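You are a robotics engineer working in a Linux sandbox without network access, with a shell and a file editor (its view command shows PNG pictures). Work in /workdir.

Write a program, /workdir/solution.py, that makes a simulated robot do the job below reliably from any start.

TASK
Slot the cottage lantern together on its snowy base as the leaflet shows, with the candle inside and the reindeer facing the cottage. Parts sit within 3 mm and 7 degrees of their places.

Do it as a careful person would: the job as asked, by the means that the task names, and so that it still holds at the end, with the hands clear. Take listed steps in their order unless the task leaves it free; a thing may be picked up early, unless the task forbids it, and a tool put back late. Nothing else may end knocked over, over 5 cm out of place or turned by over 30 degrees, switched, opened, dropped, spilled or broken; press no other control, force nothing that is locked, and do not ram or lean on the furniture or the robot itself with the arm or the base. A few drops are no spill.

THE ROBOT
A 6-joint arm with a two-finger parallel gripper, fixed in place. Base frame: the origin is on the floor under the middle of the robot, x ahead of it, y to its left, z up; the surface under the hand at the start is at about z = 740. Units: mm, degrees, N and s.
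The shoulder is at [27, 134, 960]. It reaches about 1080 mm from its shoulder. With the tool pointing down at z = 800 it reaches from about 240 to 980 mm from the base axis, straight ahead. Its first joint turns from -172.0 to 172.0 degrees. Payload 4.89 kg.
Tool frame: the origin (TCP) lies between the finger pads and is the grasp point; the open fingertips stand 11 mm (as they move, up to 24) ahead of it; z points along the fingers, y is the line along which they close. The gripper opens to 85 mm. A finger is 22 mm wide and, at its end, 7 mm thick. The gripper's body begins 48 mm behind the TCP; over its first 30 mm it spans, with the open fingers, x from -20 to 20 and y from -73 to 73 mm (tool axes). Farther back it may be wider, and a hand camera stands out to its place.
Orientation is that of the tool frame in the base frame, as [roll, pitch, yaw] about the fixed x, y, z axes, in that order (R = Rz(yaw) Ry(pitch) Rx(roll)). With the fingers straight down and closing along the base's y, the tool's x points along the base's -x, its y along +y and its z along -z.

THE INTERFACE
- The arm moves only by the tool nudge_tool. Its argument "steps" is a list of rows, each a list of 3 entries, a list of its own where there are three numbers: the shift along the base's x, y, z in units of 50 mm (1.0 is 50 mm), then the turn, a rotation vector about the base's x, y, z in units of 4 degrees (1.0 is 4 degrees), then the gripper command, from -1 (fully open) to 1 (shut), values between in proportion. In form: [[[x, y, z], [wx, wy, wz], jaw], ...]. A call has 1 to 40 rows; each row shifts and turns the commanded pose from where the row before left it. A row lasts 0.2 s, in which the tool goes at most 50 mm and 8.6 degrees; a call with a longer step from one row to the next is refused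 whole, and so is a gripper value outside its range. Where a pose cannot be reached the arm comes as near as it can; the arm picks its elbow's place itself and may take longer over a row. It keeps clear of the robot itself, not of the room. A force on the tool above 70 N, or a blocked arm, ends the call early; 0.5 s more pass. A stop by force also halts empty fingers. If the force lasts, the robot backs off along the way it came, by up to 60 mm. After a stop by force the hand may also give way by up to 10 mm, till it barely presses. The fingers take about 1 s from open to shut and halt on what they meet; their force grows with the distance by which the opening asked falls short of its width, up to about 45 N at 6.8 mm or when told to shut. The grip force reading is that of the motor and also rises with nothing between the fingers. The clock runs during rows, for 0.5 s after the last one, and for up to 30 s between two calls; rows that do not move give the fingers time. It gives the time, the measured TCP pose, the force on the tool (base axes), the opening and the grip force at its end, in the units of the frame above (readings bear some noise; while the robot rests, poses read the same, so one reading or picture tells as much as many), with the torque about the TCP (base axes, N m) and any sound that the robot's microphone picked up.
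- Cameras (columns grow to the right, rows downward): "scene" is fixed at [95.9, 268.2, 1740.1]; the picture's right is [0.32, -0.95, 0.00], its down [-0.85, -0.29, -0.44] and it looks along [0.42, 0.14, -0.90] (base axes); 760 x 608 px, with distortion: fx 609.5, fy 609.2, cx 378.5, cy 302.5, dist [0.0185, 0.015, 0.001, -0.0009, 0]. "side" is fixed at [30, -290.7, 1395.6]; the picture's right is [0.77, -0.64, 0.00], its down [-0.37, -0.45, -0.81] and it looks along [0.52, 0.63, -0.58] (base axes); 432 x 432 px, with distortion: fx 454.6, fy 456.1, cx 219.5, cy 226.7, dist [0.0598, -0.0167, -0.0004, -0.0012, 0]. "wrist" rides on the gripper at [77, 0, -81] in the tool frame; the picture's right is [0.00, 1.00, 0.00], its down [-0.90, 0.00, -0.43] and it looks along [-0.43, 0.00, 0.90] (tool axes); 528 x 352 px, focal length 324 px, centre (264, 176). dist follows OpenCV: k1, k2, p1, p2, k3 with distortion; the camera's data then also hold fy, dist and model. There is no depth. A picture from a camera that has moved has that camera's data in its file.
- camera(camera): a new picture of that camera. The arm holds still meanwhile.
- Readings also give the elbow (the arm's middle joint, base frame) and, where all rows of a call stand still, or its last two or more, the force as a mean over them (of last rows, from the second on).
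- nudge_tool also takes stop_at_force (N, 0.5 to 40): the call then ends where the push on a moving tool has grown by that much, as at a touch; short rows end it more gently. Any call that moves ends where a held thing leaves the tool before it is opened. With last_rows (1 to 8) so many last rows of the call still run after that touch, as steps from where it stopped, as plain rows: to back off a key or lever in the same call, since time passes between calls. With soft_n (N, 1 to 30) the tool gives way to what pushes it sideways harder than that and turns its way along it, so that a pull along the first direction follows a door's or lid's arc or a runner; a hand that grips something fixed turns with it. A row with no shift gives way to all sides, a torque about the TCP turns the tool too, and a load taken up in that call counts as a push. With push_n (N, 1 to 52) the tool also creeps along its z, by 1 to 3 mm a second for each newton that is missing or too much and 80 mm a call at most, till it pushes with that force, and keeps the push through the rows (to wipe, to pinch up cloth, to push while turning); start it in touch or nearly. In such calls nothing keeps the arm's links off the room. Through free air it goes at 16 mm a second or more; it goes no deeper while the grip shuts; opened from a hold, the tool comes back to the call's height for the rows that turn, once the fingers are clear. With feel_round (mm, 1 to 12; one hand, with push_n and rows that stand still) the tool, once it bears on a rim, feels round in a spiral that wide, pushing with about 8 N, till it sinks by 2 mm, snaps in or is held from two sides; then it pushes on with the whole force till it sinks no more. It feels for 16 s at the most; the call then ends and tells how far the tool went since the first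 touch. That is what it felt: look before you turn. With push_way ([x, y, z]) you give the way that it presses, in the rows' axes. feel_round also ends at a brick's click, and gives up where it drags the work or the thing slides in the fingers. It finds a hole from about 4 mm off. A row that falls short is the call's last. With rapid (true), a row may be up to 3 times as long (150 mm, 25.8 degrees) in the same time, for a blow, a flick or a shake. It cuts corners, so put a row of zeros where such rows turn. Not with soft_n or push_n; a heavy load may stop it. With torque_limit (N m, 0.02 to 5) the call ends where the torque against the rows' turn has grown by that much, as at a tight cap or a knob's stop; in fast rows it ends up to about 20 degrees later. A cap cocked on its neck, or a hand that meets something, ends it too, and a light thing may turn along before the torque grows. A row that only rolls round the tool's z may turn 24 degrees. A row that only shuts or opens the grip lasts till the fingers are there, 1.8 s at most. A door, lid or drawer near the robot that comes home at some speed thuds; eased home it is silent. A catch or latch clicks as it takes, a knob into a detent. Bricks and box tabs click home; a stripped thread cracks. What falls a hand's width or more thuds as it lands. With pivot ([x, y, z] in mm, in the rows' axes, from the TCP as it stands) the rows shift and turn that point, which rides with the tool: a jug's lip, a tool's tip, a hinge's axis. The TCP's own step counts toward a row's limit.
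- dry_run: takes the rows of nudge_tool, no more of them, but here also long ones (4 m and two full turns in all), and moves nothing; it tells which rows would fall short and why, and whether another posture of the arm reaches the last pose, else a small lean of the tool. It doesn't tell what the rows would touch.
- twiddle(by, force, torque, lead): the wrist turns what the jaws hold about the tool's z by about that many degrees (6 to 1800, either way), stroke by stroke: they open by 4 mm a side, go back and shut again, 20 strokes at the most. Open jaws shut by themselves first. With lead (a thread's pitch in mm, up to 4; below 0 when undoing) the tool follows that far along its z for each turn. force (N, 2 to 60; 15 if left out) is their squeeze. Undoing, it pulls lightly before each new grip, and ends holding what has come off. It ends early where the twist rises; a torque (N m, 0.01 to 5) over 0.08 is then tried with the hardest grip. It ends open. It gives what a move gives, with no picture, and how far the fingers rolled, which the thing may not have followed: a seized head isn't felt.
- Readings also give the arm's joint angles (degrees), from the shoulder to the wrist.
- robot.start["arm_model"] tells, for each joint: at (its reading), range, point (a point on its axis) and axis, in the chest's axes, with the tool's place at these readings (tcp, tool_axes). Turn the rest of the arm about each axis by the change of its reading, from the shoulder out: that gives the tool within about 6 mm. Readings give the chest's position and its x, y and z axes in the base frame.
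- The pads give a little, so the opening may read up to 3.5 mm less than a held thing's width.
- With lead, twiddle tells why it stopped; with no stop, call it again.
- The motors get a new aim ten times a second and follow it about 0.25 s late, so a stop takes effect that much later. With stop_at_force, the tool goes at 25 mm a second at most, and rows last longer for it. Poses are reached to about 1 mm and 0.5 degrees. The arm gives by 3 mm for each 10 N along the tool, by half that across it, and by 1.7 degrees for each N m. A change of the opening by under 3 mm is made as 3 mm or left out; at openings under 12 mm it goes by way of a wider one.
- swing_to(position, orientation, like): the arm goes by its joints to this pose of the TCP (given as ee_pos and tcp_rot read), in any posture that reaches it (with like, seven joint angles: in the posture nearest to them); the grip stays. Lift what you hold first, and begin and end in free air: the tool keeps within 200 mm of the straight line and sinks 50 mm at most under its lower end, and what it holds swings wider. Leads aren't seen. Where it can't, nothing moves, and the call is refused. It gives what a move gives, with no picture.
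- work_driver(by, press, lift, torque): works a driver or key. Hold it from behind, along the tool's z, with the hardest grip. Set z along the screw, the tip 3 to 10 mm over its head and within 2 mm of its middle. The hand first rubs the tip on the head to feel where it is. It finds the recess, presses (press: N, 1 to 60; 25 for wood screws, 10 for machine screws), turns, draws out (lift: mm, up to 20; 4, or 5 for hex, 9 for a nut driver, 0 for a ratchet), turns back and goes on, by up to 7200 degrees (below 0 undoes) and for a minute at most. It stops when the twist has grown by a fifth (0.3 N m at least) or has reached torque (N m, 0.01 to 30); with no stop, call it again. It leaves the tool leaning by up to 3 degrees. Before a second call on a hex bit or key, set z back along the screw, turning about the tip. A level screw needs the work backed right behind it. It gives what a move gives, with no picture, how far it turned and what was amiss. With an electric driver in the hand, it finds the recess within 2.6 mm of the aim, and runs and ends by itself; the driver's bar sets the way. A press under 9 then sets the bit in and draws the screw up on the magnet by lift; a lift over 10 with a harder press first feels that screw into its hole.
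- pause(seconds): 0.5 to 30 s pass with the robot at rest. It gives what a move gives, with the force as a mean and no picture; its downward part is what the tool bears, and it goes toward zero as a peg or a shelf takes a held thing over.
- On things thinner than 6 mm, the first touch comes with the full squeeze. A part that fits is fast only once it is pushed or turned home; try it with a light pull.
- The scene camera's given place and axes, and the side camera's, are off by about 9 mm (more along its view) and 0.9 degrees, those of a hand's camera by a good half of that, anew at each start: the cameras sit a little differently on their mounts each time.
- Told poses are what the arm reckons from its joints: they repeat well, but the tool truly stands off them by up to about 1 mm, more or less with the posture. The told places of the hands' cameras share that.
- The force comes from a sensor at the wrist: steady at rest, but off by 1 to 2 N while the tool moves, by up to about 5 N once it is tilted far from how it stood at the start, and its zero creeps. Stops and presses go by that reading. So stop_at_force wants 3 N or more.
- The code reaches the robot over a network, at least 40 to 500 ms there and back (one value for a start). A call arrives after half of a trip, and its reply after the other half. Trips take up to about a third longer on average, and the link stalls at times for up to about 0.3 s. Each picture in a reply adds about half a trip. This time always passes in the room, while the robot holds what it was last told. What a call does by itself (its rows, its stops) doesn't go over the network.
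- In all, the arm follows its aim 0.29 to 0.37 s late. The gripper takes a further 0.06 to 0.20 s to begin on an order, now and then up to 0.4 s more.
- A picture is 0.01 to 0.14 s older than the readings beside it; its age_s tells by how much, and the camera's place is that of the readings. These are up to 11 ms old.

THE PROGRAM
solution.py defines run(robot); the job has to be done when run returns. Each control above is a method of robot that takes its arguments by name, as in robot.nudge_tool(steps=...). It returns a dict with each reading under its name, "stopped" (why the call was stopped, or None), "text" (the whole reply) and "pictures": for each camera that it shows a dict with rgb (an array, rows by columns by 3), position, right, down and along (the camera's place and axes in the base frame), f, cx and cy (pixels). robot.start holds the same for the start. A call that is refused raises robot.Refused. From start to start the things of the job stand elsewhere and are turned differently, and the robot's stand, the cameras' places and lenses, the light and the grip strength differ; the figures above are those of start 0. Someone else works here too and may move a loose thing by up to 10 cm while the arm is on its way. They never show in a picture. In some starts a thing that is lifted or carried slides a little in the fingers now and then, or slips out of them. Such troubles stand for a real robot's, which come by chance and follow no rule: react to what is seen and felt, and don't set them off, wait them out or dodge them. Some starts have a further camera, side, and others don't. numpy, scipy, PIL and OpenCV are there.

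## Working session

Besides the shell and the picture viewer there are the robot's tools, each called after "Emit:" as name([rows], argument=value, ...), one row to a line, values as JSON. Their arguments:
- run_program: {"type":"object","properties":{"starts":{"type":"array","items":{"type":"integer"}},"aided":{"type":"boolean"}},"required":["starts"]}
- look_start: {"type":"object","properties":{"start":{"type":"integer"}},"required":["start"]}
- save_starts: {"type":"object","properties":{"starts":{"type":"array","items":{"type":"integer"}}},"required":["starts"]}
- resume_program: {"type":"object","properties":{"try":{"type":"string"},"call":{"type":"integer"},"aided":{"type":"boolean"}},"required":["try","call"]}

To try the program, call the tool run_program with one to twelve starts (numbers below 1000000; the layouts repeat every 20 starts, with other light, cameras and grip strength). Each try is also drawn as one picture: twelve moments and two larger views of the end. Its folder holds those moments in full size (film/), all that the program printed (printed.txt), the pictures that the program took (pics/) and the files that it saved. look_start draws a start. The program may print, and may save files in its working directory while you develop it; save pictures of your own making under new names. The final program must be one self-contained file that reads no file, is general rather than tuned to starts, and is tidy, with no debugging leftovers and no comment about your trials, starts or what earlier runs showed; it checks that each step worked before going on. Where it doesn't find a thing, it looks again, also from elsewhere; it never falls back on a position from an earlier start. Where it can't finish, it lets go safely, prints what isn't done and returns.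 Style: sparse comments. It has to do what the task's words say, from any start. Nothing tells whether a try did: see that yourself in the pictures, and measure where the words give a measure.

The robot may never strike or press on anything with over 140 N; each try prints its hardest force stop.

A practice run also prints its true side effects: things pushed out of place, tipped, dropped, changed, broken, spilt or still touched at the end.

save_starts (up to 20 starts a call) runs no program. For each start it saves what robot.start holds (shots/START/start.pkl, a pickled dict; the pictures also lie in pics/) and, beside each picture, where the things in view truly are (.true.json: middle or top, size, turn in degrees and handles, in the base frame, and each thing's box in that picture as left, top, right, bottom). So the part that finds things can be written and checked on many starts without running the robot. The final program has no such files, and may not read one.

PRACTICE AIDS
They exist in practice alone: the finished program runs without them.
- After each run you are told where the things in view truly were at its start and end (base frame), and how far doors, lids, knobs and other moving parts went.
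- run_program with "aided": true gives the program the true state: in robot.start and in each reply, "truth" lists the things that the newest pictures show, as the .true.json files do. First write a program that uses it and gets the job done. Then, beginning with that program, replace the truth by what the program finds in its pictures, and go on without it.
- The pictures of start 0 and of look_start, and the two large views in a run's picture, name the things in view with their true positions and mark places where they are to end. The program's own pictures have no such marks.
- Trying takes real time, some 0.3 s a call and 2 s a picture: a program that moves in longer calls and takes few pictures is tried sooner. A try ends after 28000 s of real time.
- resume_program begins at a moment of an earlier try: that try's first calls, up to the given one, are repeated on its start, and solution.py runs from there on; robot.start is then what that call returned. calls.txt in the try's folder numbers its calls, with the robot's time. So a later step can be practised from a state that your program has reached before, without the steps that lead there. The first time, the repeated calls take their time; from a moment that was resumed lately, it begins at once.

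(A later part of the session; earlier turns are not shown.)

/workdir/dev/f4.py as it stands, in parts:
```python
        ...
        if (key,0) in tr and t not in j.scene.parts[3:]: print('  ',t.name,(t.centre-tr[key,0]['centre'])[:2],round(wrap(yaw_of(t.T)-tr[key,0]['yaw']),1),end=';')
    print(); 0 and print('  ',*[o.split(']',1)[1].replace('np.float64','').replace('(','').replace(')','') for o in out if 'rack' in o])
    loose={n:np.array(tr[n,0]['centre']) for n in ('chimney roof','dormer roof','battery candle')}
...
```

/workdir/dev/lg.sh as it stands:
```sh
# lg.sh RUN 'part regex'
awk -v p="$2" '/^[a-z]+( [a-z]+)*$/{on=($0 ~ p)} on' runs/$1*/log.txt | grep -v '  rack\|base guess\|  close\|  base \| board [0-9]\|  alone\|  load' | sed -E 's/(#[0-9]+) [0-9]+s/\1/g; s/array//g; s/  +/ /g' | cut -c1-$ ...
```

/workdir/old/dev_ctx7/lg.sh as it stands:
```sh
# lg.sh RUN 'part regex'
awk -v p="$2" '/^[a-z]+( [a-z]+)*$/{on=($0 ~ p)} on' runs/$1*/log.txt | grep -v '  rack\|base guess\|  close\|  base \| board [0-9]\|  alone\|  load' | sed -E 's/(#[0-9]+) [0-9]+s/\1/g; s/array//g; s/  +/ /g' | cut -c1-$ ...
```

Emit:
run_program(starts=[62,63,64,65,66,68,69,70,71,72,74,77], aided=true)

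```text
start 62: the program ran to its end; ended at 1667 s after 750 calls; force stops 0; side effects: none; picture: runs/025_start62/film.png
truly, at the start (base frame, mm): snowy base middle [570.0, 295.0, 748.0], turned -9.0 degrees; battery candle middle [711.0, -37.0, 758.0], turned -100.0 degrees; door gable middle [633.0, 585.0, 796.0], turned -79.0 degrees; window gable middle [610.0, 713.0, 796.0], turned -79.0 degrees; side wall middle [558.0, 704.0, 772.0], turned -79.0 degrees; side wall middle [582.0, 576.0, 772.0], turned -79.0 degrees; dormer roof middle [441.0, 703.0, 766.0], turned 83.0 degrees; chimney roof middle [413.0, 548.0, 766.0], turned -4.0 degrees; tabbed fir half middle [630.0, 96.0, 787.0], turned -94.0 degrees; pointed fir half middle [624.0, 8.0, 789.0], turned -94.0 degrees; reindeer middle [618.0, -76.0, 783.0], turned -94.0 degrees; picket fence middle [558.0, 63.0, 764.0], turned -94.0 degrees; picket fence middle [551.0, -37.0, 764.0], turned -94.0 degrees; garden board middle [554.0, 13.0, 747.0], turned -94.0 degrees
truly, at the end (base frame, mm): snowy base middle [570.0, 295.0, 748.0], turned -9.0 degrees; battery candle middle [542.0, 318.0, 770.0], turned 162.0 degrees; door gable middle [536.0, 286.0, 797.0], turned -10.0 degrees; window gable middle [547.0, 349.0, 797.0], turned -9.0 degrees; side wall middle [579.0, 311.0, 785.0], turned 80.0 degrees; side wall middle [504.0, 324.0, 785.0], turned 80.0 degrees; dormer roof middle [503.0, 323.0, 832.0], turned -10.0 degrees; chimney roof middle [583.0, 310.0, 837.0], turned -10.0 degrees; tabbed fir half middle [762.0, 22.0, 742.0], turned 177.0 degrees; pointed fir half middle [624.0, 8.0, 789.0], turned -94.0 degrees; reindeer middle [618.0, -76.0, 783.0], turned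 -94.0 degrees; picket fence middle [558.0, 63.0, 764.0], turned -94.0 degrees; picket fence middle [551.0, -37.0, 764.0], turned -94.0 degrees; garden board middle [554.0, 13.0, 747.0], turned -94.0 degrees; cottage lantern leaflet middle [864.0, 321.0, 873.0], turned -83.0 degrees
right wall: it slipped out of the fingers
right wall: it slipped out of the fingers
right wall: it slipped out of the fingers
tabbed fir half: it slipped out of the fingers
tabbed fir half: the fingers didn't get hold of it
tabbed fir half: it slipped out of the fingers
tabbed fir half: the fingers didn't get hold of it
tabbed fir half: the fingers didn't get hold of it
tabbed fir half: it slipped out of the fingers
tabbed fir half: the fingers didn't get hold of it
tabbed fir half: the fingers didn't get hold of it
Stopped: the tabbed fir half isn't in its place. Not in place: tabbed fir half, pointed fir half, reindeer, left fence, right fence.
placed 7 clock 1665

start 63: the program ran to its end; ended at 825 s after 411 calls; force stops 0; side effects: none; picture: runs/025_start63/film.png
truly, at the start (base frame, mm): snowy base middle [661.0, 195.0, 748.0], turned -60.0 degrees; battery candle middle [511.0, -101.0, 766.0], turned 15.0 degrees; door gable middle [732.0, 435.0, 796.0], turned -90.0 degrees; window gable middle [732.0, 565.0, 796.0], turned -90.0 degrees; side wall middle [680.0, 565.0, 772.0], turned -90.0 degrees; side wall middle [680.0, 435.0, 772.0], turned -90.0 degrees; dormer roof middle [603.0, 600.0, 766.0], turned -145.0 degrees; chimney roof middle [501.0, 431.0, 766.0], turned 31.0 degrees; tabbed fir half middle [755.0, 2.0, 787.0], turned -89.0 degrees; pointed fir half middle [756.0, -86.0, 789.0], turned -89.0 degrees; reindeer middle [758.0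, -171.0, 783.0], turned -89.0 degrees; picket fence middle [686.0, -38.0, 764.0], turned -89.0 degrees; picket fence middle [687.0, -138.0, 764.0], turned -89.0 degrees; wall board middle [650.0, 500.0, 747.0], turned -90.0 degrees
truly, at the end (base frame, mm): snowy base middle [660.0, 195.0, 748.0], turned -60.0 degrees; battery candle middle [659.0, 232.0, 770.0], turned 115.0 degrees; door gable middle [632.0, 216.0, 797.0], turned -60.0 degrees; window gable middle [687.0, 248.0, 797.0], turned -60.0 degrees; side wall middle [678.0, 199.0, 785.0], turned 30.0 degrees; side wall middle [641.0, 265.0, 785.0], turned 30.0 degrees; dormer roof middle [640.0, 265.0, 832.0], turned -60.0 degrees; chimney roof middle [681.0, 195.0, 837.0], turned -60.0 degrees; tabbed fir half middle [718.0, 151.0, 788.0], turned -60.0 degrees; pointed fir half middle [718.0, 151.0, 802.0], turned 31.0 degrees; reindeer middle [657.0, 124.0, 784.0], turned -59.0 degrees; picket fence middle [576.0, 227.0, 765.0], turned 120.0 degrees; picket fence middle [614.0, 163.0, 765.0], turned -60.0 degrees; garden board middle [686.0, -88.0, 747.0], turned -89.0 degrees; cottage lantern leaflet middle [964.0, 195.0, 873.0], turned -86.0 degrees; wall board middle [648.0, 500.0, 747.0], turned -90.0 degrees
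placed 12 clock 822

start 64: the program ran to its end; ended at 752 s after 416 calls; force stops 0; side effects: none; picture: runs/025_start64/film.png
truly, at the start (base frame, mm): snowy base middle [435.0, 373.0, 748.0], turned -30.0 degrees; battery candle middle [363.0, 55.0, 766.0], turned 172.0 degrees; door gable middle [574.0, 641.0, 796.0], turned -82.0 degrees; window gable middle [556.0, 770.0, 796.0], turned -82.0 degrees; side wall middle [504.0, 763.0, 772.0], turned -82.0 degrees; side wall middle [522.0, 634.0, 772.0], turned -82.0 degrees; dormer roof middle [396.0, 730.0, 766.0], turned -91.0 degrees; chimney roof middle [395.0, 591.0, 772.0], turned -150.0 degrees; tabbed fir half middle [595.0, 181.0, 787.0], turned -91.0 degrees; pointed fir half middle [594.0, 93.0, 789.0], turned -91.0 degrees; reindeer middle [592.0, 8.0, 783.0], turned -91.0 degrees; picket fence middle [525.0, 145.0, 764.0], turned -91.0 degrees; picket fence middle [523.0, 45.0, 764.0], turned -91.0 degrees; garden board middle [524.0, 95.0, 747.0], turned -91.0 degrees; cottage lantern leaflet middle [765.0, 341.0, 873.0], turned -91.0 degrees
truly, at the end (base frame, mm): snowy base middle [434.0, 373.0, 748.0], turned -30.0 degrees; battery candle middle [416.0, 404.0, 770.0], turned 85.0 degrees; door gable middle [399.0, 377.0, 797.0], turned -30.0 degrees; window gable middle [432.0, 432.0, 797.0], turned -30.0 degrees; side wall middle [448.0, 386.0, 785.0], turned 60.0 degrees; side wall middle [383.0, 424.0, 786.0], turned 60.0 degrees; dormer roof middle [382.0, 424.0, 832.0], turned -30.0 degrees; chimney roof middle [452.0, 383.0, 837.0], turned -30.0 degrees; tabbed fir half middle [506.0, 363.0, 788.0], turned -30.0 degrees; pointed fir half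 middle [506.0, 363.0, 802.0], turned 60.0 degrees; reindeer middle [466.0, 310.0, 784.0], turned -30.0 degrees; picket fence middle [345.0, 360.0, 765.0], turned 150.0 degrees; picket fence middle [410.0, 322.0, 765.0], turned 150.0 degrees; garden board middle [523.0, 95.0, 747.0], turned -91.0 degrees; cottage lantern leaflet middle [765.0, 341.0, 873.0], turned -91.0 degrees; wall board middle [482.0, 694.0, 747.0], turned -82.0 degrees
placed 12 clock 750

start 65: the program ran to its end; ended at 875 s after 417 calls; force stops 0; side effects: none; picture: runs/025_start65/film.png
truly, at the start (base frame, mm): snowy base middle [569.0, 296.0, 748.0], turned 12.0 degrees; battery candle middle [559.0, -89.0, 781.0], turned -153.0 degrees; door gable middle [614.0, 552.0, 796.0], turned -88.0 degrees; window gable middle [609.0, 682.0, 796.0], turned -88.0 degrees; side wall middle [557.0, 680.0, 772.0], turned -88.0 degrees; side wall middle [562.0, 550.0, 772.0], turned -88.0 degrees; dormer roof middle [452.0, 664.0, 766.0], turned -7.0 degrees; chimney roof middle [490.0, 538.0, 772.0], turned -2.0 degrees; tabbed fir half middle [620.0, 118.0, 787.0], turned -90.0 degrees; pointed fir half middle [620.0, 30.0, 789.0], turned -90.0 degrees; reindeer middle [620.0, -55.0, 783.0], turned -90.0 degrees; picket fence middle [550.0, 80.0, 764.0], turned -90.0 degrees; picket fence middle [550.0, -20.0, 764.0], turned -90.0 degrees; garden board middle [550.0, 30.0, 747.0], turned -90.0 degrees
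truly, at the end (base frame, mm): snowy base middle [569.0, 297.0, 748.0], turned 12.0 degrees; battery candle middle [533.0, 308.0, 770.0], turned 180.0 degrees; door gable middle [540.0, 276.0, 797.0], turned 12.0 degrees; window gable middle [527.0, 339.0, 797.0], turned 12.0 degrees; side wall middle [571.0, 316.0, 785.0], turned 102.0 degrees; side wall middle [497.0, 300.0, 785.0], turned 102.0 degrees; dormer roof middle [496.0, 300.0, 832.0], turned 12.0 degrees; chimney roof middle [575.0, 316.0, 837.0], turned 12.0 degrees; tabbed fir half middle [629.0, 338.0, 788.0], turned 12.0 degrees; pointed fir half middle [629.0, 338.0, 802.0], turned 102.0 degrees; reindeer middle [635.0, 271.0, 784.0], turned 12.0 degrees; picket fence middle [512.0, 228.0, 765.0], turned -168.0 degrees; picket fence middle [584.0, 243.0, 765.0], turned -168.0 degrees; garden board middle [550.0, 30.0, 747.0], turned -90.0 degrees; cottage lantern leaflet middle [859.0, 368.0, 873.0], turned -101.0 degrees; wall board middle [531.0, 614.0, 747.0], turned -88.0 degrees
dormer roof: it isn't where it was
placed 12 clock 872

start 66: the program ran to its end; ended at 986 s after 453 calls; force stops 0; side effects: none; picture: runs/025_start66/film.png
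truly, at the start (base frame, mm): snowy base middle [629.0, 248.0, 748.0], turned 179.0 degrees; battery candle middle [549.0, -98.0, 781.0], turned -178.0 degrees; door gable middle [728.0, 539.0, 796.0], turned -86.0 degrees; window gable middle [720.0, 669.0, 796.0], turned -86.0 degrees; side wall middle [668.0, 665.0, 772.0], turned -86.0 degrees; side wall middle [676.0, 536.0, 772.0], turned -86.0 degrees; dormer roof middle [545.0, 694.0, 766.0], turned -69.0 degrees; chimney roof middle [551.0, 512.0, 772.0], turned 112.0 degrees; tabbed fir half middle [709.0, 93.0, 787.0], turned -84.0 degrees; pointed fir half middle [717.0, 5.0, 789.0], turned -84.0 degrees; reindeer middle [726.0, -80.0, 783.0], turned -84.0 degrees; picket fence middle [643.0, 48.0, 764.0], turned -84.0 degrees; picket fence middle [653.0, -52.0, 764.0], turned -84.0 degrees; wall board middle [642.0, 599.0, 747.0], turned -86.0 degrees
truly, at the end (base frame, mm): snowy base middle [629.0, 247.0, 748.0], turned 179.0 degrees; battery candle middle [661.0, 229.0, 770.0], turned 47.0 degrees; door gable middle [661.0, 261.0, 797.0], turned -1.0 degrees; window gable middle [661.0, 197.0, 797.0], turned -1.0 degrees; side wall middle [623.0, 229.0, 785.0], turned -91.0 degrees; side wall middle [699.0, 228.0, 785.0], turned -90.0 degrees; dormer roof middle [700.0, 229.0, 832.0], turned 180.0 degrees; chimney roof middle [619.0, 229.0, 837.0], turned 180.0 degrees; tabbed fir half middle [562.0, 220.0, 788.0], turned -1.0 degrees; pointed fir half middle [561.0, 220.0, 802.0], turned -91.0 degrees; reindeer middle [571.0, 286.0, 784.0], turned 180.0 degrees; picket fence middle [700.0, 303.0, 765.0], turned -1.0 degrees; picket fence middle [626.0, 304.0, 765.0], turned 180.0 degrees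; garden board middle [648.0, -2.0, 747.0], turned -84.0 degrees; cottage lantern leaflet middle [964.0, 339.0, 873.0], turned -88.0 degrees
placed 12 clock 983

start 68: the program ran to its end; ended at 1091 s after 564 calls; force stops 0; side effects: none; picture: runs/025_start68/film.png
truly, at the start (base frame, mm): snowy base middle [698.0, 165.0, 748.0], turned 107.0 degrees; battery candle middle [735.0, -166.0, 781.0], turned -9.0 degrees; door gable middle [764.0, 388.0, 796.0], turned -92.0 degrees; window gable middle [768.0, 517.0, 796.0], turned -92.0 degrees; side wall middle [716.0, 519.0, 772.0], turned -92.0 degrees; side wall middle [712.0, 389.0, 772.0], turned -92.0 degrees; dormer roof middle [612.0, 530.0, 766.0], turned -103.0 degrees; chimney roof middle [630.0, 391.0, 772.0], turned -92.0 degrees; tabbed fir half middle [788.0, -46.0, 787.0], turned -100.0 degrees; pointed fir half middle [773.0, -133.0, 789.0], turned -100.0 degrees; reindeer middle [759.0, -217.0, 783.0], turned -100.0 degrees; picket fence middle [713.0, -72.0, 764.0], turned -100.0 degrees; picket fence middle [696.0, -171.0, 764.0], turned -100.0 degrees; garden board middle [704.0, -121.0, 747.0], turned -100.0 degrees
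truly, at the end (base frame, mm): snowy base middle [698.0, 165.0, 748.0], turned 107.0 degrees; battery candle middle [690.0, 128.0, 770.0], turned -86.0 degrees; door gable middle [720.0, 138.0, 797.0], turned 107.0 degrees; window gable middle [659.0, 119.0, 797.0], turned 107.0 degrees; side wall middle [679.0, 165.0, 785.0], turned 17.0 degrees; side wall middle [701.0, 92.0, 785.0], turned 17.0 degrees; dormer roof middle [701.0, 92.0, 832.0], turned 107.0 degrees; chimney roof middle [678.0, 169.0, 837.0], turned 107.0 degrees; tabbed fir half middle [652.0, 220.0, 788.0], turned 107.0 degrees; pointed fir half middle [651.0, 220.0, 802.0], turned 16.0 degrees; reindeer middle [718.0, 232.0, 784.0], turned 106.0 degrees; picket fence middle [772.0, 114.0, 765.0], turned -74.0 degrees; picket fence middle [750.0, 184.0, 765.0], turned -73.0 degrees; garden board middle [705.0, -121.0, 747.0], turned -100.0 degrees; cottage lantern leaflet middle [1018.0, 244.0, 873.0], turned -73.0 degrees; wall board middle [684.0, 455.0, 747.0], turned -92.0 degrees
reindeer: it slipped out of the fingers
right fence: it slipped out of the fingers
right fence: it slipped out of the fingers
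right fence: it slipped out of the fingers
placed 12 clock 1089

start 69: the program ran to its end; ended at 828 s after 395 calls; force stops 0; side effects: none; picture: runs/025_start69/film.png
truly, at the start (base frame, mm): snowy base middle [463.0, 347.0, 748.0], turned -81.0 degrees; battery candle middle [507.0, 20.0, 781.0], turned -85.0 degrees; door gable middle [636.0, 594.0, 796.0], turned -88.0 degrees; window gable middle [632.0, 724.0, 796.0], turned -88.0 degrees; side wall middle [580.0, 723.0, 772.0], turned -88.0 degrees; side wall middle [584.0, 593.0, 772.0], turned -88.0 degrees; dormer roof middle [462.0, 752.0, 766.0], turned -139.0 degrees; chimney roof middle [400.0, 585.0, 765.0], turned -5.0 degrees; tabbed fir half middle [648.0, 140.0, 787.0], turned -95.0 degrees; pointed fir half middle [641.0, 52.0, 789.0], turned -95.0 degrees; reindeer middle [635.0, -33.0, 783.0], turned -95.0 degrees; picket fence middle [576.0, 108.0, 764.0], turned -95.0 degrees; picket fence middle [568.0, 8.0, 764.0], turned -95.0 degrees; garden board middle [572.0, 58.0, 747.0], turned -95.0 degrees
truly, at the end (base frame, mm): snowy base middle [464.0, 347.0, 748.0], turned -81.0 degrees; battery candle middle [476.0, 383.0, 770.0], turned -137.0 degrees; door gable middle [445.0, 377.0, 797.0], turned -80.0 degrees; window gable middle [508.0, 387.0, 797.0], turned -80.0 degrees; side wall middle [483.0, 345.0, 785.0], turned 10.0 degrees; side wall middle [470.0, 419.0, 786.0], turned 9.0 degrees; dormer roof middle [470.0, 420.0, 832.0], turned -81.0 degrees; chimney roof middle [483.0, 340.0, 837.0], turned -81.0 degrees; tabbed fir half middle [502.0, 286.0, 788.0], turned -81.0 degrees; pointed fir half middle [502.0, 286.0, 802.0],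 turned 9.0 degrees; reindeer middle [436.0, 283.0, 784.0], turned -81.0 degrees; picket fence middle [397.0, 407.0, 765.0], turned 100.0 degrees; picket fence middle [409.0, 335.0, 765.0], turned -81.0 degrees; garden board middle [573.0, 58.0, 747.0], turned -94.0 degrees; cottage lantern leaflet middle [876.0, 399.0, 873.0], turned -108.0 degrees; wall board middle [552.0, 657.0, 747.0], turned -88.0 degrees
placed 12 clock 824

start 70: the program ran to its end; ended at 827 s after 412 calls; force stops 0; side effects: none; picture: runs/025_start70/film.png
truly, at the start (base frame, mm): snowy base middle [539.0, 266.0, 748.0], turned 45.0 degrees; battery candle middle [647.0, -125.0, 781.0], turned 154.0 degrees; door gable middle [632.0, 485.0, 796.0], turned -90.0 degrees; window gable middle [632.0, 615.0, 796.0], turned -90.0 degrees; side wall middle [580.0, 615.0, 772.0], turned -90.0 degrees; side wall middle [580.0, 485.0, 772.0], turned -90.0 degrees; dormer roof middle [486.0, 650.0, 766.0], turned 18.0 degrees; chimney roof middle [395.0, 470.0, 757.0], turned -177.0 degrees; tabbed fir half middle [608.0, 64.0, 787.0], turned -90.0 degrees; pointed fir half middle [608.0, -24.0, 789.0], turned -90.0 degrees; reindeer middle [608.0, -109.0, 783.0], turned -90.0 degrees; picket fence middle [538.0, 26.0, 764.0], turned -90.0 degrees; picket fence middle [538.0, -74.0, 764.0], turned -90.0 degrees; wall board middle [550.0, 550.0, 747.0], turned -90.0 degrees
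truly, at the end (base frame, mm): snowy base middle [540.0, 266.0, 748.0], turned 45.0 degrees; battery candle middle [504.0, 256.0, 770.0], turned -132.0 degrees; door gable middle [527.0, 234.0, 797.0], turned 45.0 degrees; window gable middle [481.0, 278.0, 797.0], turned 45.0 degrees; side wall middle [531.0, 283.0, 786.0], turned 135.0 degrees; side wall middle [477.0, 229.0, 786.0], turned 135.0 degrees; dormer roof middle [477.0, 229.0, 832.0], turned 45.0 degrees; chimney roof middle [534.0, 286.0, 837.0], turned 45.0 degrees; tabbed fir half middle [567.0, 333.0, 788.0], turned 45.0 degrees; pointed fir half middle [567.0, 333.0, 802.0], turned 135.0 degrees; reindeer middle [608.0, 281.0, 784.0], turned 45.0 degrees; picket fence middle [530.0, 177.0, 765.0], turned -135.0 degrees; picket fence middle [582.0, 229.0, 765.0], turned 45.0 degrees; garden board middle [538.0, -24.0, 747.0], turned -90.0 degrees; cottage lantern leaflet middle [859.0, 267.0, 873.0], turned -106.0 degrees; wall board middle [551.0, 550.0, 747.0], turned -90.0 degrees
placed 12 clock 824

start 71: the program ran to its end; ended at 160 s after 136 calls; force stops 0; side effects: none; picture: runs/025_start71/film.png
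truly, at the start (base frame, mm): snowy base middle [517.0, 320.0, 748.0], turned -22.0 degrees; battery candle middle [343.0, 16.0, 766.0], turned 3.0 degrees; door gable middle [585.0, 576.0, 796.0], turned -80.0 degrees; window gable middle [562.0, 704.0, 796.0], turned -80.0 degrees; side wall middle [511.0, 694.0, 772.0], turned -80.0 degrees; side wall middle [534.0, 566.0, 772.0], turned -80.0 degrees; dormer roof middle [390.0, 652.0, 766.0], turned -77.0 degrees; chimney roof middle [453.0, 550.0, 772.0], turned -80.0 degrees; tabbed fir half middle [589.0, 102.0, 787.0], turned -88.0 degrees; pointed fir half middle [592.0, 14.0, 789.0], turned -88.0 degrees; reindeer middle [595.0, -71.0, 783.0], turned -88.0 degrees; picket fence middle [520.0, 61.0, 764.0], turned -88.0 degrees; picket fence middle [524.0, -38.0, 764.0], turned -88.0 degrees; garden board middle [522.0, 11.0, 747.0], turned -88.0 degrees; cottage lantern leaflet middle [764.0, 359.0, 873.0], turned -91.0 degrees
truly, at the end (base frame, mm): snowy base middle [517.0, 320.0, 748.0], turned -22.0 degrees; battery candle middle [343.0, 16.0, 766.0], turned 3.0 degrees; door gable middle [585.0, 576.0, 796.0], turned -80.0 degrees; window gable middle [562.0, 704.0, 796.0], turned -80.0 degrees; side wall middle [511.0, 694.0, 772.0], turned -80.0 degrees; side wall middle [534.0, 566.0, 772.0], turned -80.0 degrees; dormer roof middle [390.0, 652.0, 766.0], turned -77.0 degrees; chimney roof middle [453.0, 550.0, 772.0], turned -80.0 degrees; tabbed fir half middle [589.0, 102.0, 787.0], turned -88.0 degrees; pointed fir half middle [592.0, 14.0, 789.0], turned -88.0 degrees; reindeer middle [595.0, -71.0, 783.0], turned -88.0 degrees; picket fence middle [520.0, 61.0, 764.0], turned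 -88.0 degrees; picket fence middle [524.0, -38.0, 764.0], turned -88.0 degrees; cottage lantern leaflet middle [764.0, 359.0, 873.0], turned -91.0 degrees; garden board middle [522.0, 11.0, 747.0], turned -88.0 degrees; wall board middle [493.0, 625.0, 747.0], turned -80.0 degrees
Stopped: the base didn't show well from all sides. Not in place: candle, door gable, window gable, left wall, right wall, dormer roof, chimney roof, tabbed fir half, pointed fir half, reindeer, left fence, right fence.
placed 0 clock 158

start 72: the program ran to its end; ended at 1013 s after 485 calls; force stops 0; side effects: none; picture: runs/025_start72/film.png
truly, at the start (base frame, mm): snowy base middle [497.0, 295.0, 748.0], turned 25.0 degrees; battery candle middle [441.0, -52.0, 781.0], turned -167.0 degrees; door gable middle [582.0, 535.0, 796.0], turned -90.0 degrees; window gable middle [582.0, 665.0, 796.0], turned -90.0 degrees; side wall middle [530.0, 665.0, 772.0], turned -90.0 degrees; side wall middle [530.0, 535.0, 772.0], turned -90.0 degrees; dormer roof middle [356.0, 672.0, 761.0], turned 51.0 degrees; chimney roof middle [405.0, 513.0, 772.0], turned -165.0 degrees; tabbed fir half middle [610.0, 90.0, 787.0], turned -102.0 degrees; pointed fir half middle [592.0, 3.0, 789.0], turned -102.0 degrees; reindeer middle [575.0, -80.0, 783.0], turned -102.0 degrees; picket fence middle [534.0, 66.0, 764.0], turned -102.0 degrees; picket fence middle [514.0, -32.0, 764.0], turned -102.0 degrees; garden board middle [524.0, 17.0, 747.0], turned -102.0 degrees
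truly, at the end (base frame, mm): snowy base middle [497.0, 294.0, 748.0], turned 25.0 degrees; battery candle middle [460.0, 297.0, 770.0], turned 31.0 degrees; door gable middle [473.0, 268.0, 797.0], turned 24.0 degrees; window gable middle [447.0, 326.0, 797.0], turned 25.0 degrees; side wall middle [495.0, 312.0, 785.0], turned 115.0 degrees; side wall middle [426.0, 281.0, 785.0], turned 115.0 degrees; dormer roof middle [425.0, 281.0, 832.0], turned 24.0 degrees; chimney roof middle [499.0, 315.0, 837.0], turned 24.0 degrees; tabbed fir half middle [546.0, 347.0, 788.0], turned 25.0 degrees; pointed fir half middle [546.0, 347.0, 802.0], turned 115.0 degrees; reindeer middle [566.0, 284.0, 784.0], turned 25.0 degrees; picket fence middle [457.0, 214.0, 765.0], turned -155.0 degrees; picket fence middle [524.0, 245.0, 765.0], turned -155.0 degrees; garden board middle [525.0, 17.0, 747.0], turned -101.0 degrees; cottage lantern leaflet middle [804.0, 247.0, 873.0], turned -95.0 degrees; wall board middle [500.0, 600.0, 747.0], turned -90.0 degrees
dormer roof: it isn't where it was
placed 12 clock 1010

start 74: the program ran to its end; ended at 1746 s after 774 calls; force stops 0; side effects: none; picture: runs/025_start74/film.png
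truly, at the start (base frame, mm): snowy base middle [599.0, 219.0, 748.0], turned 3.0 degrees; battery candle middle [593.0, -86.0, 781.0], turned 40.0 degrees; door gable middle [720.0, 532.0, 796.0], turned -93.0 degrees; window gable middle [727.0, 662.0, 796.0], turned -93.0 degrees; side wall middle [675.0, 665.0, 772.0], turned -93.0 degrees; side wall middle [668.0, 535.0, 772.0], turned -93.0 degrees; dormer roof middle [597.0, 654.0, 766.0], turned -29.0 degrees; chimney roof middle [586.0, 538.0, 772.0], turned -93.0 degrees; tabbed fir half middle [737.0, 37.0, 787.0], turned -96.0 degrees; pointed fir half middle [727.0, -50.0, 789.0], turned -96.0 degrees; reindeer middle [718.0, -135.0, 783.0], turned -96.0 degrees; picket fence middle [663.0, 7.0, 764.0], turned -96.0 degrees; picket fence middle [652.0, -92.0, 764.0], turned -96.0 degrees; garden board middle [658.0, -43.0, 747.0], turned -96.0 degrees
truly, at the end (base frame, mm): snowy base middle [598.0, 219.0, 748.0], turned 3.0 degrees; battery candle middle [565.0, 235.0, 770.0], turned -9.0 degrees; door gable middle [566.0, 203.0, 797.0], turned 3.0 degrees; window gable middle [563.0, 267.0, 798.0], turned 3.0 degrees; side wall middle [675.0, 665.0, 772.0], turned -93.0 degrees; side wall middle [510.0, 373.0, 742.0], turned -180.0 degrees; dormer roof middle [597.0, 654.0, 766.0], turned -29.0 degrees; chimney roof middle [586.0, 538.0, 772.0], turned -93.0 degrees; tabbed fir half middle [737.0, 37.0, 787.0], turned -96.0 degrees; pointed fir half middle [727.0, -50.0, 789.0], turned -96.0 degrees; reindeer middle [718.0, -135.0, 783.0], turned -96.0 degrees; picket fence middle [663.0, 7.0, 764.0], turned -96.0 degrees; picket fence middle [652.0, -92.0, 764.0], turned -96.0 degrees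; wall board middle [641.0, 601.0, 747.0], turned -93.0 degrees
left wall: it slipped out of the fingers
left wall: it slipped out of the fingers
left wall: it slipped out of the fingers
left wall: it slipped out of the fingers
left wall: it slipped out of the fingers
Stopped: the left wall isn't in its place. Not in place: left wall, right wall, dormer roof, chimney roof, tabbed fir half, pointed fir half, reindeer, left fence, right fence.
placed 3 clock 1744

start 77: the program ran to its end; ended at 1312 s after 628 calls; force stops 0; side effects: none; picture: runs/025_start77/film.png
truly, at the start (base frame, mm): snowy base middle [566.0, 343.0, 748.0], turned 178.0 degrees; battery candle middle [532.0, -69.0, 781.0], turned -120.0 degrees; door gable middle [671.0, 562.0, 796.0], turned -94.0 degrees; window gable middle [681.0, 692.0, 796.0], turned -94.0 degrees; side wall middle [629.0, 695.0, 772.0], turned -94.0 degrees; side wall middle [619.0, 566.0, 772.0], turned -94.0 degrees; dormer roof middle [473.0, 702.0, 762.0], turned 180.0 degrees; chimney roof middle [518.0, 564.0, 772.0], turned -144.0 degrees; tabbed fir half middle [674.0, 132.0, 787.0], turned -89.0 degrees; pointed fir half middle [675.0, 44.0, 789.0], turned -89.0 degrees; reindeer middle [677.0, -41.0, 783.0], turned -89.0 degrees; picket fence middle [604.0, 93.0, 764.0], turned -89.0 degrees; picket fence middle [606.0, -7.0, 764.0], turned -89.0 degrees; wall board middle [594.0, 633.0, 747.0], turned -94.0 degrees
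truly, at the end (base frame, mm): snowy base middle [567.0, 343.0, 748.0], turned 178.0 degrees; battery candle middle [599.0, 323.0, 770.0], turned -159.0 degrees; door gable middle [600.0, 355.0, 797.0], turned 177.0 degrees; window gable middle [597.0, 291.0, 797.0], turned -3.0 degrees; side wall middle [560.0, 326.0, 785.0], turned -92.0 degrees; side wall middle [637.0, 321.0, 785.0], turned -92.0 degrees; dormer roof middle [637.0, 322.0, 832.0], turned 178.0 degrees; chimney roof middle [556.0, 326.0, 837.0], turned 178.0 degrees; tabbed fir half middle [499.0, 318.0, 788.0], turned 178.0 degrees; pointed fir half middle [499.0, 318.0, 802.0], turned -92.0 degrees; reindeer middle [510.0, 383.0, 784.0], turned 178.0 degrees; picket fence middle [640.0, 396.0, 765.0], turned -3.0 degrees; picket fence middle [566.0, 399.0, 765.0], turned 177.0 degrees; garden board middle [605.0, 43.0, 747.0], turned -89.0 degrees; cottage lantern leaflet middle [923.0, 390.0, 873.0], turned -103.0 degrees; wall board middle [594.0, 633.0, 747.0], turned -94.0 degrees
reindeer: it slipped out of the fingers
reindeer: it slipped out of the fingers
reindeer: it slipped out of the fingers
placed 12 clock 1309
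```

```bash
cd /workdir; grep -v "  rack" runs/025_start71/log.txt | sed -E 's/np.float64//g; s/(#[0-9]+) [0-9]+s/\1/g' | cut -c1-170; echo; bash dev/lg.sh 025_start74 'left wall' 135 | grep -v "sight\|spot"
```

```text
#0 #1 #2 #3 #4 #5 #6 base guess [529.4 323.5 737.6   0.2  -0.6 -22.6] 16.0
#7   close 0.99 400
#8 #9 #10 #11 #12 cal [(1.0), (0.5), (0.99), (0.98), (0.67)]
#13 #14 #15 #16 #17 #18 #19 base guess [529.1 323.7 737.3   0.6  -1.  -22.5] 15.1
#20   close 0.98 400
#21 #22 #23 #24 #25 cal [(1.0), (0.51), (0.99), (0.99), (0.68)]
#26 #27 #28 #29 #30 #31 #32 base guess [528.9 323.3 738.5   0.8  -1.1 -22.2] 16.9
#33   close 0.98 400
#34 #35 #36 #37 #38 cal [(1.0), (0.53), (0.99), (0.99), (0.69)]

left wall
 near [ 0.1 -0.2 0. -0.2 -0. 0. ] tilt 0 grip 4 False [ 0. 0. 54.4]
 grip 4.0 force [-0.6 0.3 0.6] err [ 0.1 0.6 -0.6 0.3 -0. -0.1]
 out [-0. -0.2 0. -0.3 -0. -0. ] [ 0. 0. 16.] [-0.6 0.3 0.6]
TROUBLE left wall it slipped out of the fingers
 found left wall [665.8 506.3 756.5 70. 67.4 67.6] 90 ('err', ([ 0. , -1.9, -0.4]), 90)
 near [ 0.1 -0.2 0.2 0. 0.1 0. ] tilt 0 grip 58.6 True [ 8. 18.1 29.3]
 pinch False [-0.5 0.7 1.4] [-0.9 0.1 -2.6] [ 0. 0. -2.2]
 grip 59.3 force [-0.4 0.6 3.6] err [ 0.1 -0.8 0.9 -0. 0. -0.3]
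 out [ 0. 0. 0. -0. 0. -0.] [-0.1 0. 16. ] [-0.4 0.6 3.6]
 rest 1 False (([510. , 401.3, 742.6, 90. , 0. , 0. ]), 0)
 down [-0.3 -1.2 0.3 -0.1 -0.2 -0. ] [-0.3 -0.2 0.9] True
 near [-0.4 0.6 0.1 0.5 0.1 -0.1] tilt 40 grip 58.6 True [12.4 20.7 29.3]
 pinch False [-1. -0.5 0.7] [-1.1 0.6 -1.3] [ 0. 0. -2.2]
 grip 58.7 force [-1.2 -0.4 3.9] err [-0.3 0.4 1.2 0.2 0.1 -0. ]
 out [ 0. 0. 0. -0. -0. 0.] [-0. -0. 16.] [-1.2 -0.4 3.9]
 rest 1 True False
 rest 2 True False
 rest 4 True False
 rest 120 False (([510. , 401.3, 742.6, 90. , 0. , 0. ]), 41)
 down [-1.1 -0.4 -0.6 0.2 0.2 0. ] [-1.5 -0.7 1.3] True
 near [-0.3 0.5 0. 0.3 0.1 -0. ] tilt 40 grip 58.6 True [12.4 20.7 29.3]
 pinch False [-1. -0.8 0.3] [-0.9 0.1 -1.6] [ 0. 0. -2.2]
 grip 58.7 force [-1.4 -1.6 3.6] err [-0.2 0. 0.9 0.1 -0. 0.2]
 out [ 0. -0. 0. -0. 0. -0.] [ 0. -0.1 16. ] [-1.4 -1.6 3.6]
 rest 1 True False
 rest 2 True False
 rest 4 True False
 rest 120 False (([510. , 401.3, 742.6, 90. , 0. , 0. ]), 40)
TROUBLE left wall it slipped out of the fingers
 found left wall [ 509.6 402.4 742.3 -1.2 127.6 -126.7] 90 ('err', ([-0. , -1.9, 0.1]), 90)
 near [ 0.1 -0.1 0. -0.1 -0. 0.1] tilt 40 grip 58.6 True [12.4 20.7 29.3]
 pinch False [-0.7 -1. 0.8] [ 0.3 0.1 -2.6] [ 0. 0. -2.2]
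 grip 58.7 force [ 0.1 -1.1 3.2] err [-1.1 -0.1 0.4 -0.1 -0.1 0.3]
 out [ 0. -0. 0. 0. -0. 0.] [ 0. -0. 16.] [ 0.1 -1.1 3.2]
 rest 1 True False
 rest 2 True False
 rest 4 True False
 rest 120 False (([510. , 401.3, 742.6, 90. , 0. , 0. ]), 40)
 down [-0.2 -0.8 -0.2 0.1 -0.1 0.1] [-1.4 -0.6 1. ] True
 near [-0.3 0.5 0.1 0.2 0.1 -0.1] tilt 40 grip 58.6 True [12.4 20.7 29.3]
 pinch False [-0.8 -0.7 0.6] [-0.2 -0.2 -0.7] [ 0. 0. -2.2]
 grip 58.7 force [-1.3 -0.4 0.8] err [-0.8 -0.4 0.8 -0.2 -0.1 0.1]
 out [-0. 0. 0. -0. 0. -0.] [ 0. 0. 16.] [-1.3 -0.4 0.8]
 rest 1 True False
 rest 2 True False
 rest 4 True False
 rest 120 False (([510. , 401.3, 742.6, 90. , 0. , 0. ]), 40)
 down [-0.1 -0.9 0.1 -0. -0.1 0.2] [-1.3 -0.6 1.2] True
 near [ 0.1 -0.2 -0. -0.1 -0. 0.1] tilt 40 grip 58.6 True [12.4 20.7 29.3]
 pinch False [-0.7 -0.6 0.8] [-1. -0.3 -1.8] [ 0. 0. -2.2]
 grip 58.7 force [ 0. -1.2 3.3] err [ 0.1 -0.7 1.3 -0.1 -0. 0.3]
 out [ 0. -0. 0. 0. -0. 0.] [-0. -0. 16.] [ 0. -1.2 3.3]
 rest 1 True False
 rest 2 True False
 rest 4 True False
 rest 120 False (([510. , 401.3, 742.6, 90. , 0. , 0. ]), 40)
TROUBLE left wall it slipped out of the fingers
 found left wall [ 509.2 401.2 742.2 0.4 -127.5 126.7] 90 ('err', ([-0.8, -1.1, 0. ]), 90)
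 near [-0.5 0.9 0.1 0.7 0.1 -0.2] tilt 40 grip 58.6 True [12.4 20.7 29.3]
 pinch False [-0.9 -0.6 0.2] [-0.2 -0.5 -1.5] [ 0. 0. -2.2]
 grip 58.7 force [-0.8 -0.6 0.5] err [-0.7 -0.6 1.1 0.1 -0. 0.4]
 out [0. 0. 0. 0. 0. 0.] [-0. -0.1 16. ] [-0.8 -0.6 0.5]
 rest 1 True False
 rest 2 True False
 rest 4 True False
 rest 120 False (([510. , 401.3, 742.6, 90. , 0. , 0. ]), 40)
 down [-0.5 -1. -0.2 -0.2 -0.3 0.3] [-1.4 -0.8 1.2] True
 near [-0.2 0.4 0.1 0. 0. -0.1] tilt 40 grip 58.6 True [12.4 20.7 29.3]
 pinch False [-1.2 -0.7 0.4] [-0.7 0.4 -2.5] [ 0. 0. -2.2]
 grip 58.7 force [ 0. -1. 2.8] err [-0.2 0.3 0.9 0.2 -0.3 -0.2]
 out [ 0. 0. 0. -0. -0. 0.] [-0. -0.1 16. ] [ 0. -1. 2.8]
 rest 1 True False
 rest 2 True False
 rest 4 True False
 rest 120 False (([510. , 401.3, 742.6, 90. , 0. , 0. ]), 40)
 down [-0.2 -0.5 -0.2 0.1 0. -0.2] [-1.1 -1.1 1.3] True
 near [ 0. -0. 0.1 -0.2 -0. 0.1] tilt 40 grip 58.6 True [12.4 20.7 29.3]
 pinch False [-0.9 -1. 0.6] [-0.9 -0.1 -1.9] [ 0. 0. -2.2]
 grip 58.7 force [-1. 1.2 3.4] err [-0.1 -0.6 1.2 -0.1 0.3 0.1]
 out [ 0. -0. 0. 0. 0. 0.] [ 0. 0. 16.] [-1. 1.2 3.4]
 rest 1 True False
 rest 2 True False
 rest 4 True False
 rest 120 False (([510. , 401.3, 742.6, 90. , 0. , 0. ]), 41)
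 down [ 0.2 -0.8 0.5 -0.1 -0.2 -0.1] [-0.9 -0.8 1.1] True
 near [-0.2 0.4 -0. 0.2 0. -0.1] tilt 40 grip 58.6 True [12.4 20.7 29.3]
 pinch False [-1.2 -0.6 0.4] [-1. 0. -1.6] [ 0. 0. -2.2]
 grip 58.7 force [-1.7 -1.1 3.8] err [ 0. -0.4 1.2 0.1 -0. 0.2]
 out [ 0. 0. 0. -0. -0. 0.] [-0. -0.1 16. ] [-1.7 -1.1 3.8]
 rest 1 True False
 rest 2 True False
 rest 4 True False
 rest 120 False (([510. , 401.3, 742.6, 90. , 0. , 0. ]), 40)
 down [ 0.1 -1.1 -0.5 -0.1 0.1 0.2] [-1.6 -0.6 0.8] True
 near [-0. 0.1 0. 0. -0. 0.1] tilt 40 grip 58.6 True [12.4 20.7 29.3]
 pinch False [-1.3 -0.9 0.3] [ 0.1 0.7 -1.7] [ 0. 0. -2.2]
 grip 58.7 force [-1.8 -1.6 3.3] err [-0.2 0.8 1.3 0.1 0. 0.1]
 out [ 0. 0. 0. -0. 0. 0.] [ 0. -0. 16.] [-1.8 -1.6 3.3]
 rest 1 True False
 rest 2 True False
 rest 4 True False
 rest 120 False (([510. , 401.3, 742.6, 90. , 0. , 0. ]), 40)
 down [-0.9 -1.1 -0.7 0.1 0. 0.2] [-1.4 -0.5 1.1] True
 near [-0.2 0.3 0.1 0.1 -0. 0. ] tilt 40 grip 58.6 True [12.4 20.7 29.3]
 pinch False [-1.1 -1. 0.5] [-0.5 0.3 -1.7] [ 0. 0. -2.2]
 grip 58.7 force [-1.7 -1.2 2.8] err [ 0.3 -0.3 1.3 -0.1 -0.1 -0.1]
 out [ 0. 0. -0. -0. 0. -0.] [ 0. -0.1 16. ] [-1.7 -1.2 2.8]
 rest 1 True False
 rest 2 True False
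 rest 4 True False
 rest 120 False (([510. , 401.3, 742.6, 90. , 0. , 0. ]), 40)
 down [-0.2 -0.5 0.3 -0.2 0.3 -0.1] [-1.1 -1. 0.7] True
 near [-0.3 0.3 0.1 0.1 -0. -0.1] tilt 40 grip 58.6 True [12.4 20.7 29.3]
 pinch False [-1.1 -0.8 -0.1] [-0.3 -0.4 -1. ] [ 0. 0. -2.2]
 grip 58.7 force [-1. -0.8 0.2] err [ 0.4 0.2 1.3 0.2 -0.3 0.3]
 out [ 0. 0. 0. -0. -0. 0.] [ 0. -0.1 16. ] [-1. -0.8 0.2]
 rest 1 True False
 rest 2 True False
 rest 4 True False
 rest 120 False (([510. , 401.3, 742.6, 90. , 0. , 0. ]), 40)
 down [-0.6 -0.8 -0.2 0.1 0.1 -0. ] [-1.2 -0.9 0.7] True
 near [-0.4 0.6 0.1 0.2 -0. -0. ] tilt 40 grip 58.6 True [12.4 20.7 29.3]
 pinch False [-0.8 -0.4 0.2] [ 0.1 0. -2. ] [ 0. 0. -2.2]
 grip 58.7 force [-0.1 -1.1 2.5] err [-0.9 0. 0.4 0. -0.1 -0.2]
 out [ 0. 0. -0. 0. -0. 0.] [ 0. -0.1 16. ] [-0.1 -1.1 2.5]
 rest 1 True False
 rest 2 True False
 rest 4 True False
 rest 120 False (([510. , 401.3, 742.6, 90. , 0. , 0. ]), 40)
 down [-0.3 -0.6 -0.3 0.2 -0.1 0.2] [-1.5 -1.1 0.7] True
 near [-0.1 0.2 -0.1 0.2 -0. -0. ] tilt 40 grip 58.6 True [12.4 20.7 29.3]
 pinch False [-1.2 -0.8 0.2] [-1.2 0.4 -1.2] [ 0. 0. -2.2]
 grip 58.7 force [-1.8 -1.3 3.8] err [ 0.3 0.2 1.2 0.1 -0.2 -0.2]
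 out [-0. 0. 0. -0. -0. -0.] [-0. -0.1 16. ] [-1.8 -1.3 3.8]
 rest 1 True False
 rest 2 True False
 rest 4 True False
 rest 120 False (([510. , 401.3, 742.6, 90. , 0. , 0. ]), 40)
 down [-0.1 -0.7 -0.5 -0.2 0.1 -0.2] [-1.1 -0.8 0.9] True
 near [-0.1 0.1 -0. 0.1 0. 0.1] tilt 40 grip 58.6 True [12.4 20.7 29.3]
 pinch False [-1.5 -1.2 0.5] [-0.9 0.2 -1.9] [ 0. 0. -2.2]
 grip 58.7 force [-1.8 -1.6 3.3] err [-0.2 -0.3 1.2 0.4 0.1 0. ]
 out [-0. 0. 0. -0. -0. -0.] [ 0. -0.1 16. ] [-1.8 -1.6 3.3]
TROUBLE left wall it slipped out of the fingers
 found left wall [ 513.9 402.1 742.2 -2.6 -126.1 125.3] 90 ('err', ([-0.5, -1.1, 0. ]), 90)
 near [ 0.2 -0.2 0. -0.1 -0. 0.2] tilt 40 grip 58.6 True [12.4 20.7 29.3]
 pinch False [-1.1 -1.3 0.3] [-0.5 0.3 -0.4] [ 0. 0. -2.2]
 grip 58.7 force [-1.9 -1.4 3.1] err [ 0.1 0.3 0.5 -0.2 -0. 0.3]
 out [-0. 0. -0. 0. 0. -0.] [-0. -0. 16.] [-1.9 -1.4 3.1]
 rest 1 True False
 rest 2 True False
 rest 4 True False
 rest 120 False (([510. , 401.3, 742.6, 90. , 0. , 0. ]), 40)
 down [ 0.2 -0.7 0. -0.2 0.1 0.1] [-1.3 -1.1 1.4] True
 near [-0.1 0.2 0.1 -0.1 -0. 0. ] tilt 40 grip 58.6 True [12.4 20.7 29.3]
 pinch False [-1.5 -1.1 0.6] [-0.8 -0.1 -1.9] [ 0. 0. -2.2]
 grip 58.7 force [-1.5 -1.5 3.1] err [-0.2 -0.6 1. 0.2 0. -0.3]
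 out [ 0. -0. -0. 0. 0. 0.] [ 0. -0.1 16. ] [-1.5 -1.5 3.1]
 rest 1 True False
 rest 2 True False
 rest 4 True False
 rest 120 False (([510. , 401.3, 742.6, 90. , 0. , 0. ]), 40)
 down [-0.3 -0.6 0.2 0.1 -0.1 0. ] [-1.4 -1.1 1. ] True
 near [-0.1 0.1 0. -0.1 -0. 0.1] tilt 40 grip 58.6 True [12.4 20.7 29.3]
 pinch False [-1.2 -1. 0.2] [-0.5 0.2 -1.4] [ 0. 0. -2.2]
 grip 58.7 force [-1.3 -1. 0.1] err [-0.4 0.1 0.9 -0.3 0.1 -0. ]
 out [-0. 0. -0. 0. 0. 0.] [ 0. 0. 16.] [-1.3 -1. 0.1]
 rest 1 True False
 rest 2 True False
 rest 4 True False
 rest 120 False (([510. , 401.3, 742.6, 90. , 0. , 0. ]), 40)
 down [-0.7 -0.8 -0.6 0.1 0.1 0. ] [-1.6 -1. 0.6] True
 near [-0.5 0.7 -0.2 0.6 0.2 -0.2] tilt 40 grip 58.6 True [12.4 20.7 29.3]
 pinch False [-1.1 -0.8 0.4] [ 0.7 0.8 -1.2] [ 0. 0. -2.2]
 grip 58.7 force [-0.9 -0.7 0.5] err [-0.3 0.9 1. 0.2 0.3 0.2]
 out [-0. 0. -0. -0. 0. 0.] [ 0. -0. 16.] [-0.9 -0.7 0.5]
 rest 1 True False
 rest 2 True False
 rest 4 True False
 rest 120 False (([510. , 401.3, 742.6, 90. , 0. , 0. ]), 41)
 down [ 0.1 -0.6 -0.4 -0.2 0.2 0. ] [-1.2 -1.3 1.2] True
 near [-0.2 0.3 -0. 0.2 0. 0. ] tilt 40 grip 58.6 True [12.4 20.7 29.3]
 pinch False [-1.3 -1.4 0.4] [-0.7 0.6 -1.4] [ 0. 0. -2.2]
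 grip 58.7 force [-1. -1.3 0.2] err [-0.2 0.5 1.2 0.2 0.1 -0. ]
 out [ 0. 0. 0. 0. -0. -0.] [ 0. -0.1 16. ] [-1. -1.3 0.2]
 rest 1 True False
 rest 2 True False
 rest 4 True False
 rest 120 False (([510. , 401.3, 742.6, 90. , 0. , 0. ]), 40)
TROUBLE left wall it slipped out of the fingers
 found left wall [506.6 402.6 741.9 90.4 1.2 0.7] 90 ('err', ([ 0.2, -1.7, -0.3]), 90)
 near [-0.1 0.1 0.1 -0.1 -0. 0. ] tilt 40 grip 58.6 True [12.4 20.7 29.3]
 pinch False [-1. -1.1 0.3] [-0.6 -0.4 -2. ] [ 0. 0. -2.2]
 grip 58.7 force [-0.3 -0.5 2.7] err [-0.1 -0.5 1.3 0.2 0.1 -0.1]
 out [-0. -0. -0. -0. 0. -0.] [ 0. -0. 16.] [-0.3 -0.5 2.7]
 rest 1 True False
 rest 2 True False
 rest 4 True False
 rest 120 False (([510. , 401.3, 742.6, 90. , 0. , 0. ]), 40)
 down [-0.5 -0.3 0.4 -0.1 0.1 -0.3] [-1.7 -1. 1.1] True
 near [ 0.2 -0.2 -0. -0.1 -0.1 0.1] tilt 40 grip 58.6 True [12.4 20.7 29.3]
 pinch False [-1.4 -1. 0.3] [ 0. -0.3 -2.1] [ 0. 0. -2.2]
 grip 58.7 force [ 0. -1.6 2.9] err [-0.5 -0.4 0.6 0.3 0.1 -0.4]
 out [ 0. 0. 0. 0. -0. -0.] [ 0. -0. 16.] [ 0. -1.6 2.9]
 rest 1 True False
 rest 2 True False
 rest 4 True False
 rest 120 False (([510. , 401.3, 742.6, 90. , 0. , 0. ]), 40)
 down [-1. -0.9 0.4 0. 0.4 0.4] [-1.3 -1. 1.1] True
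```

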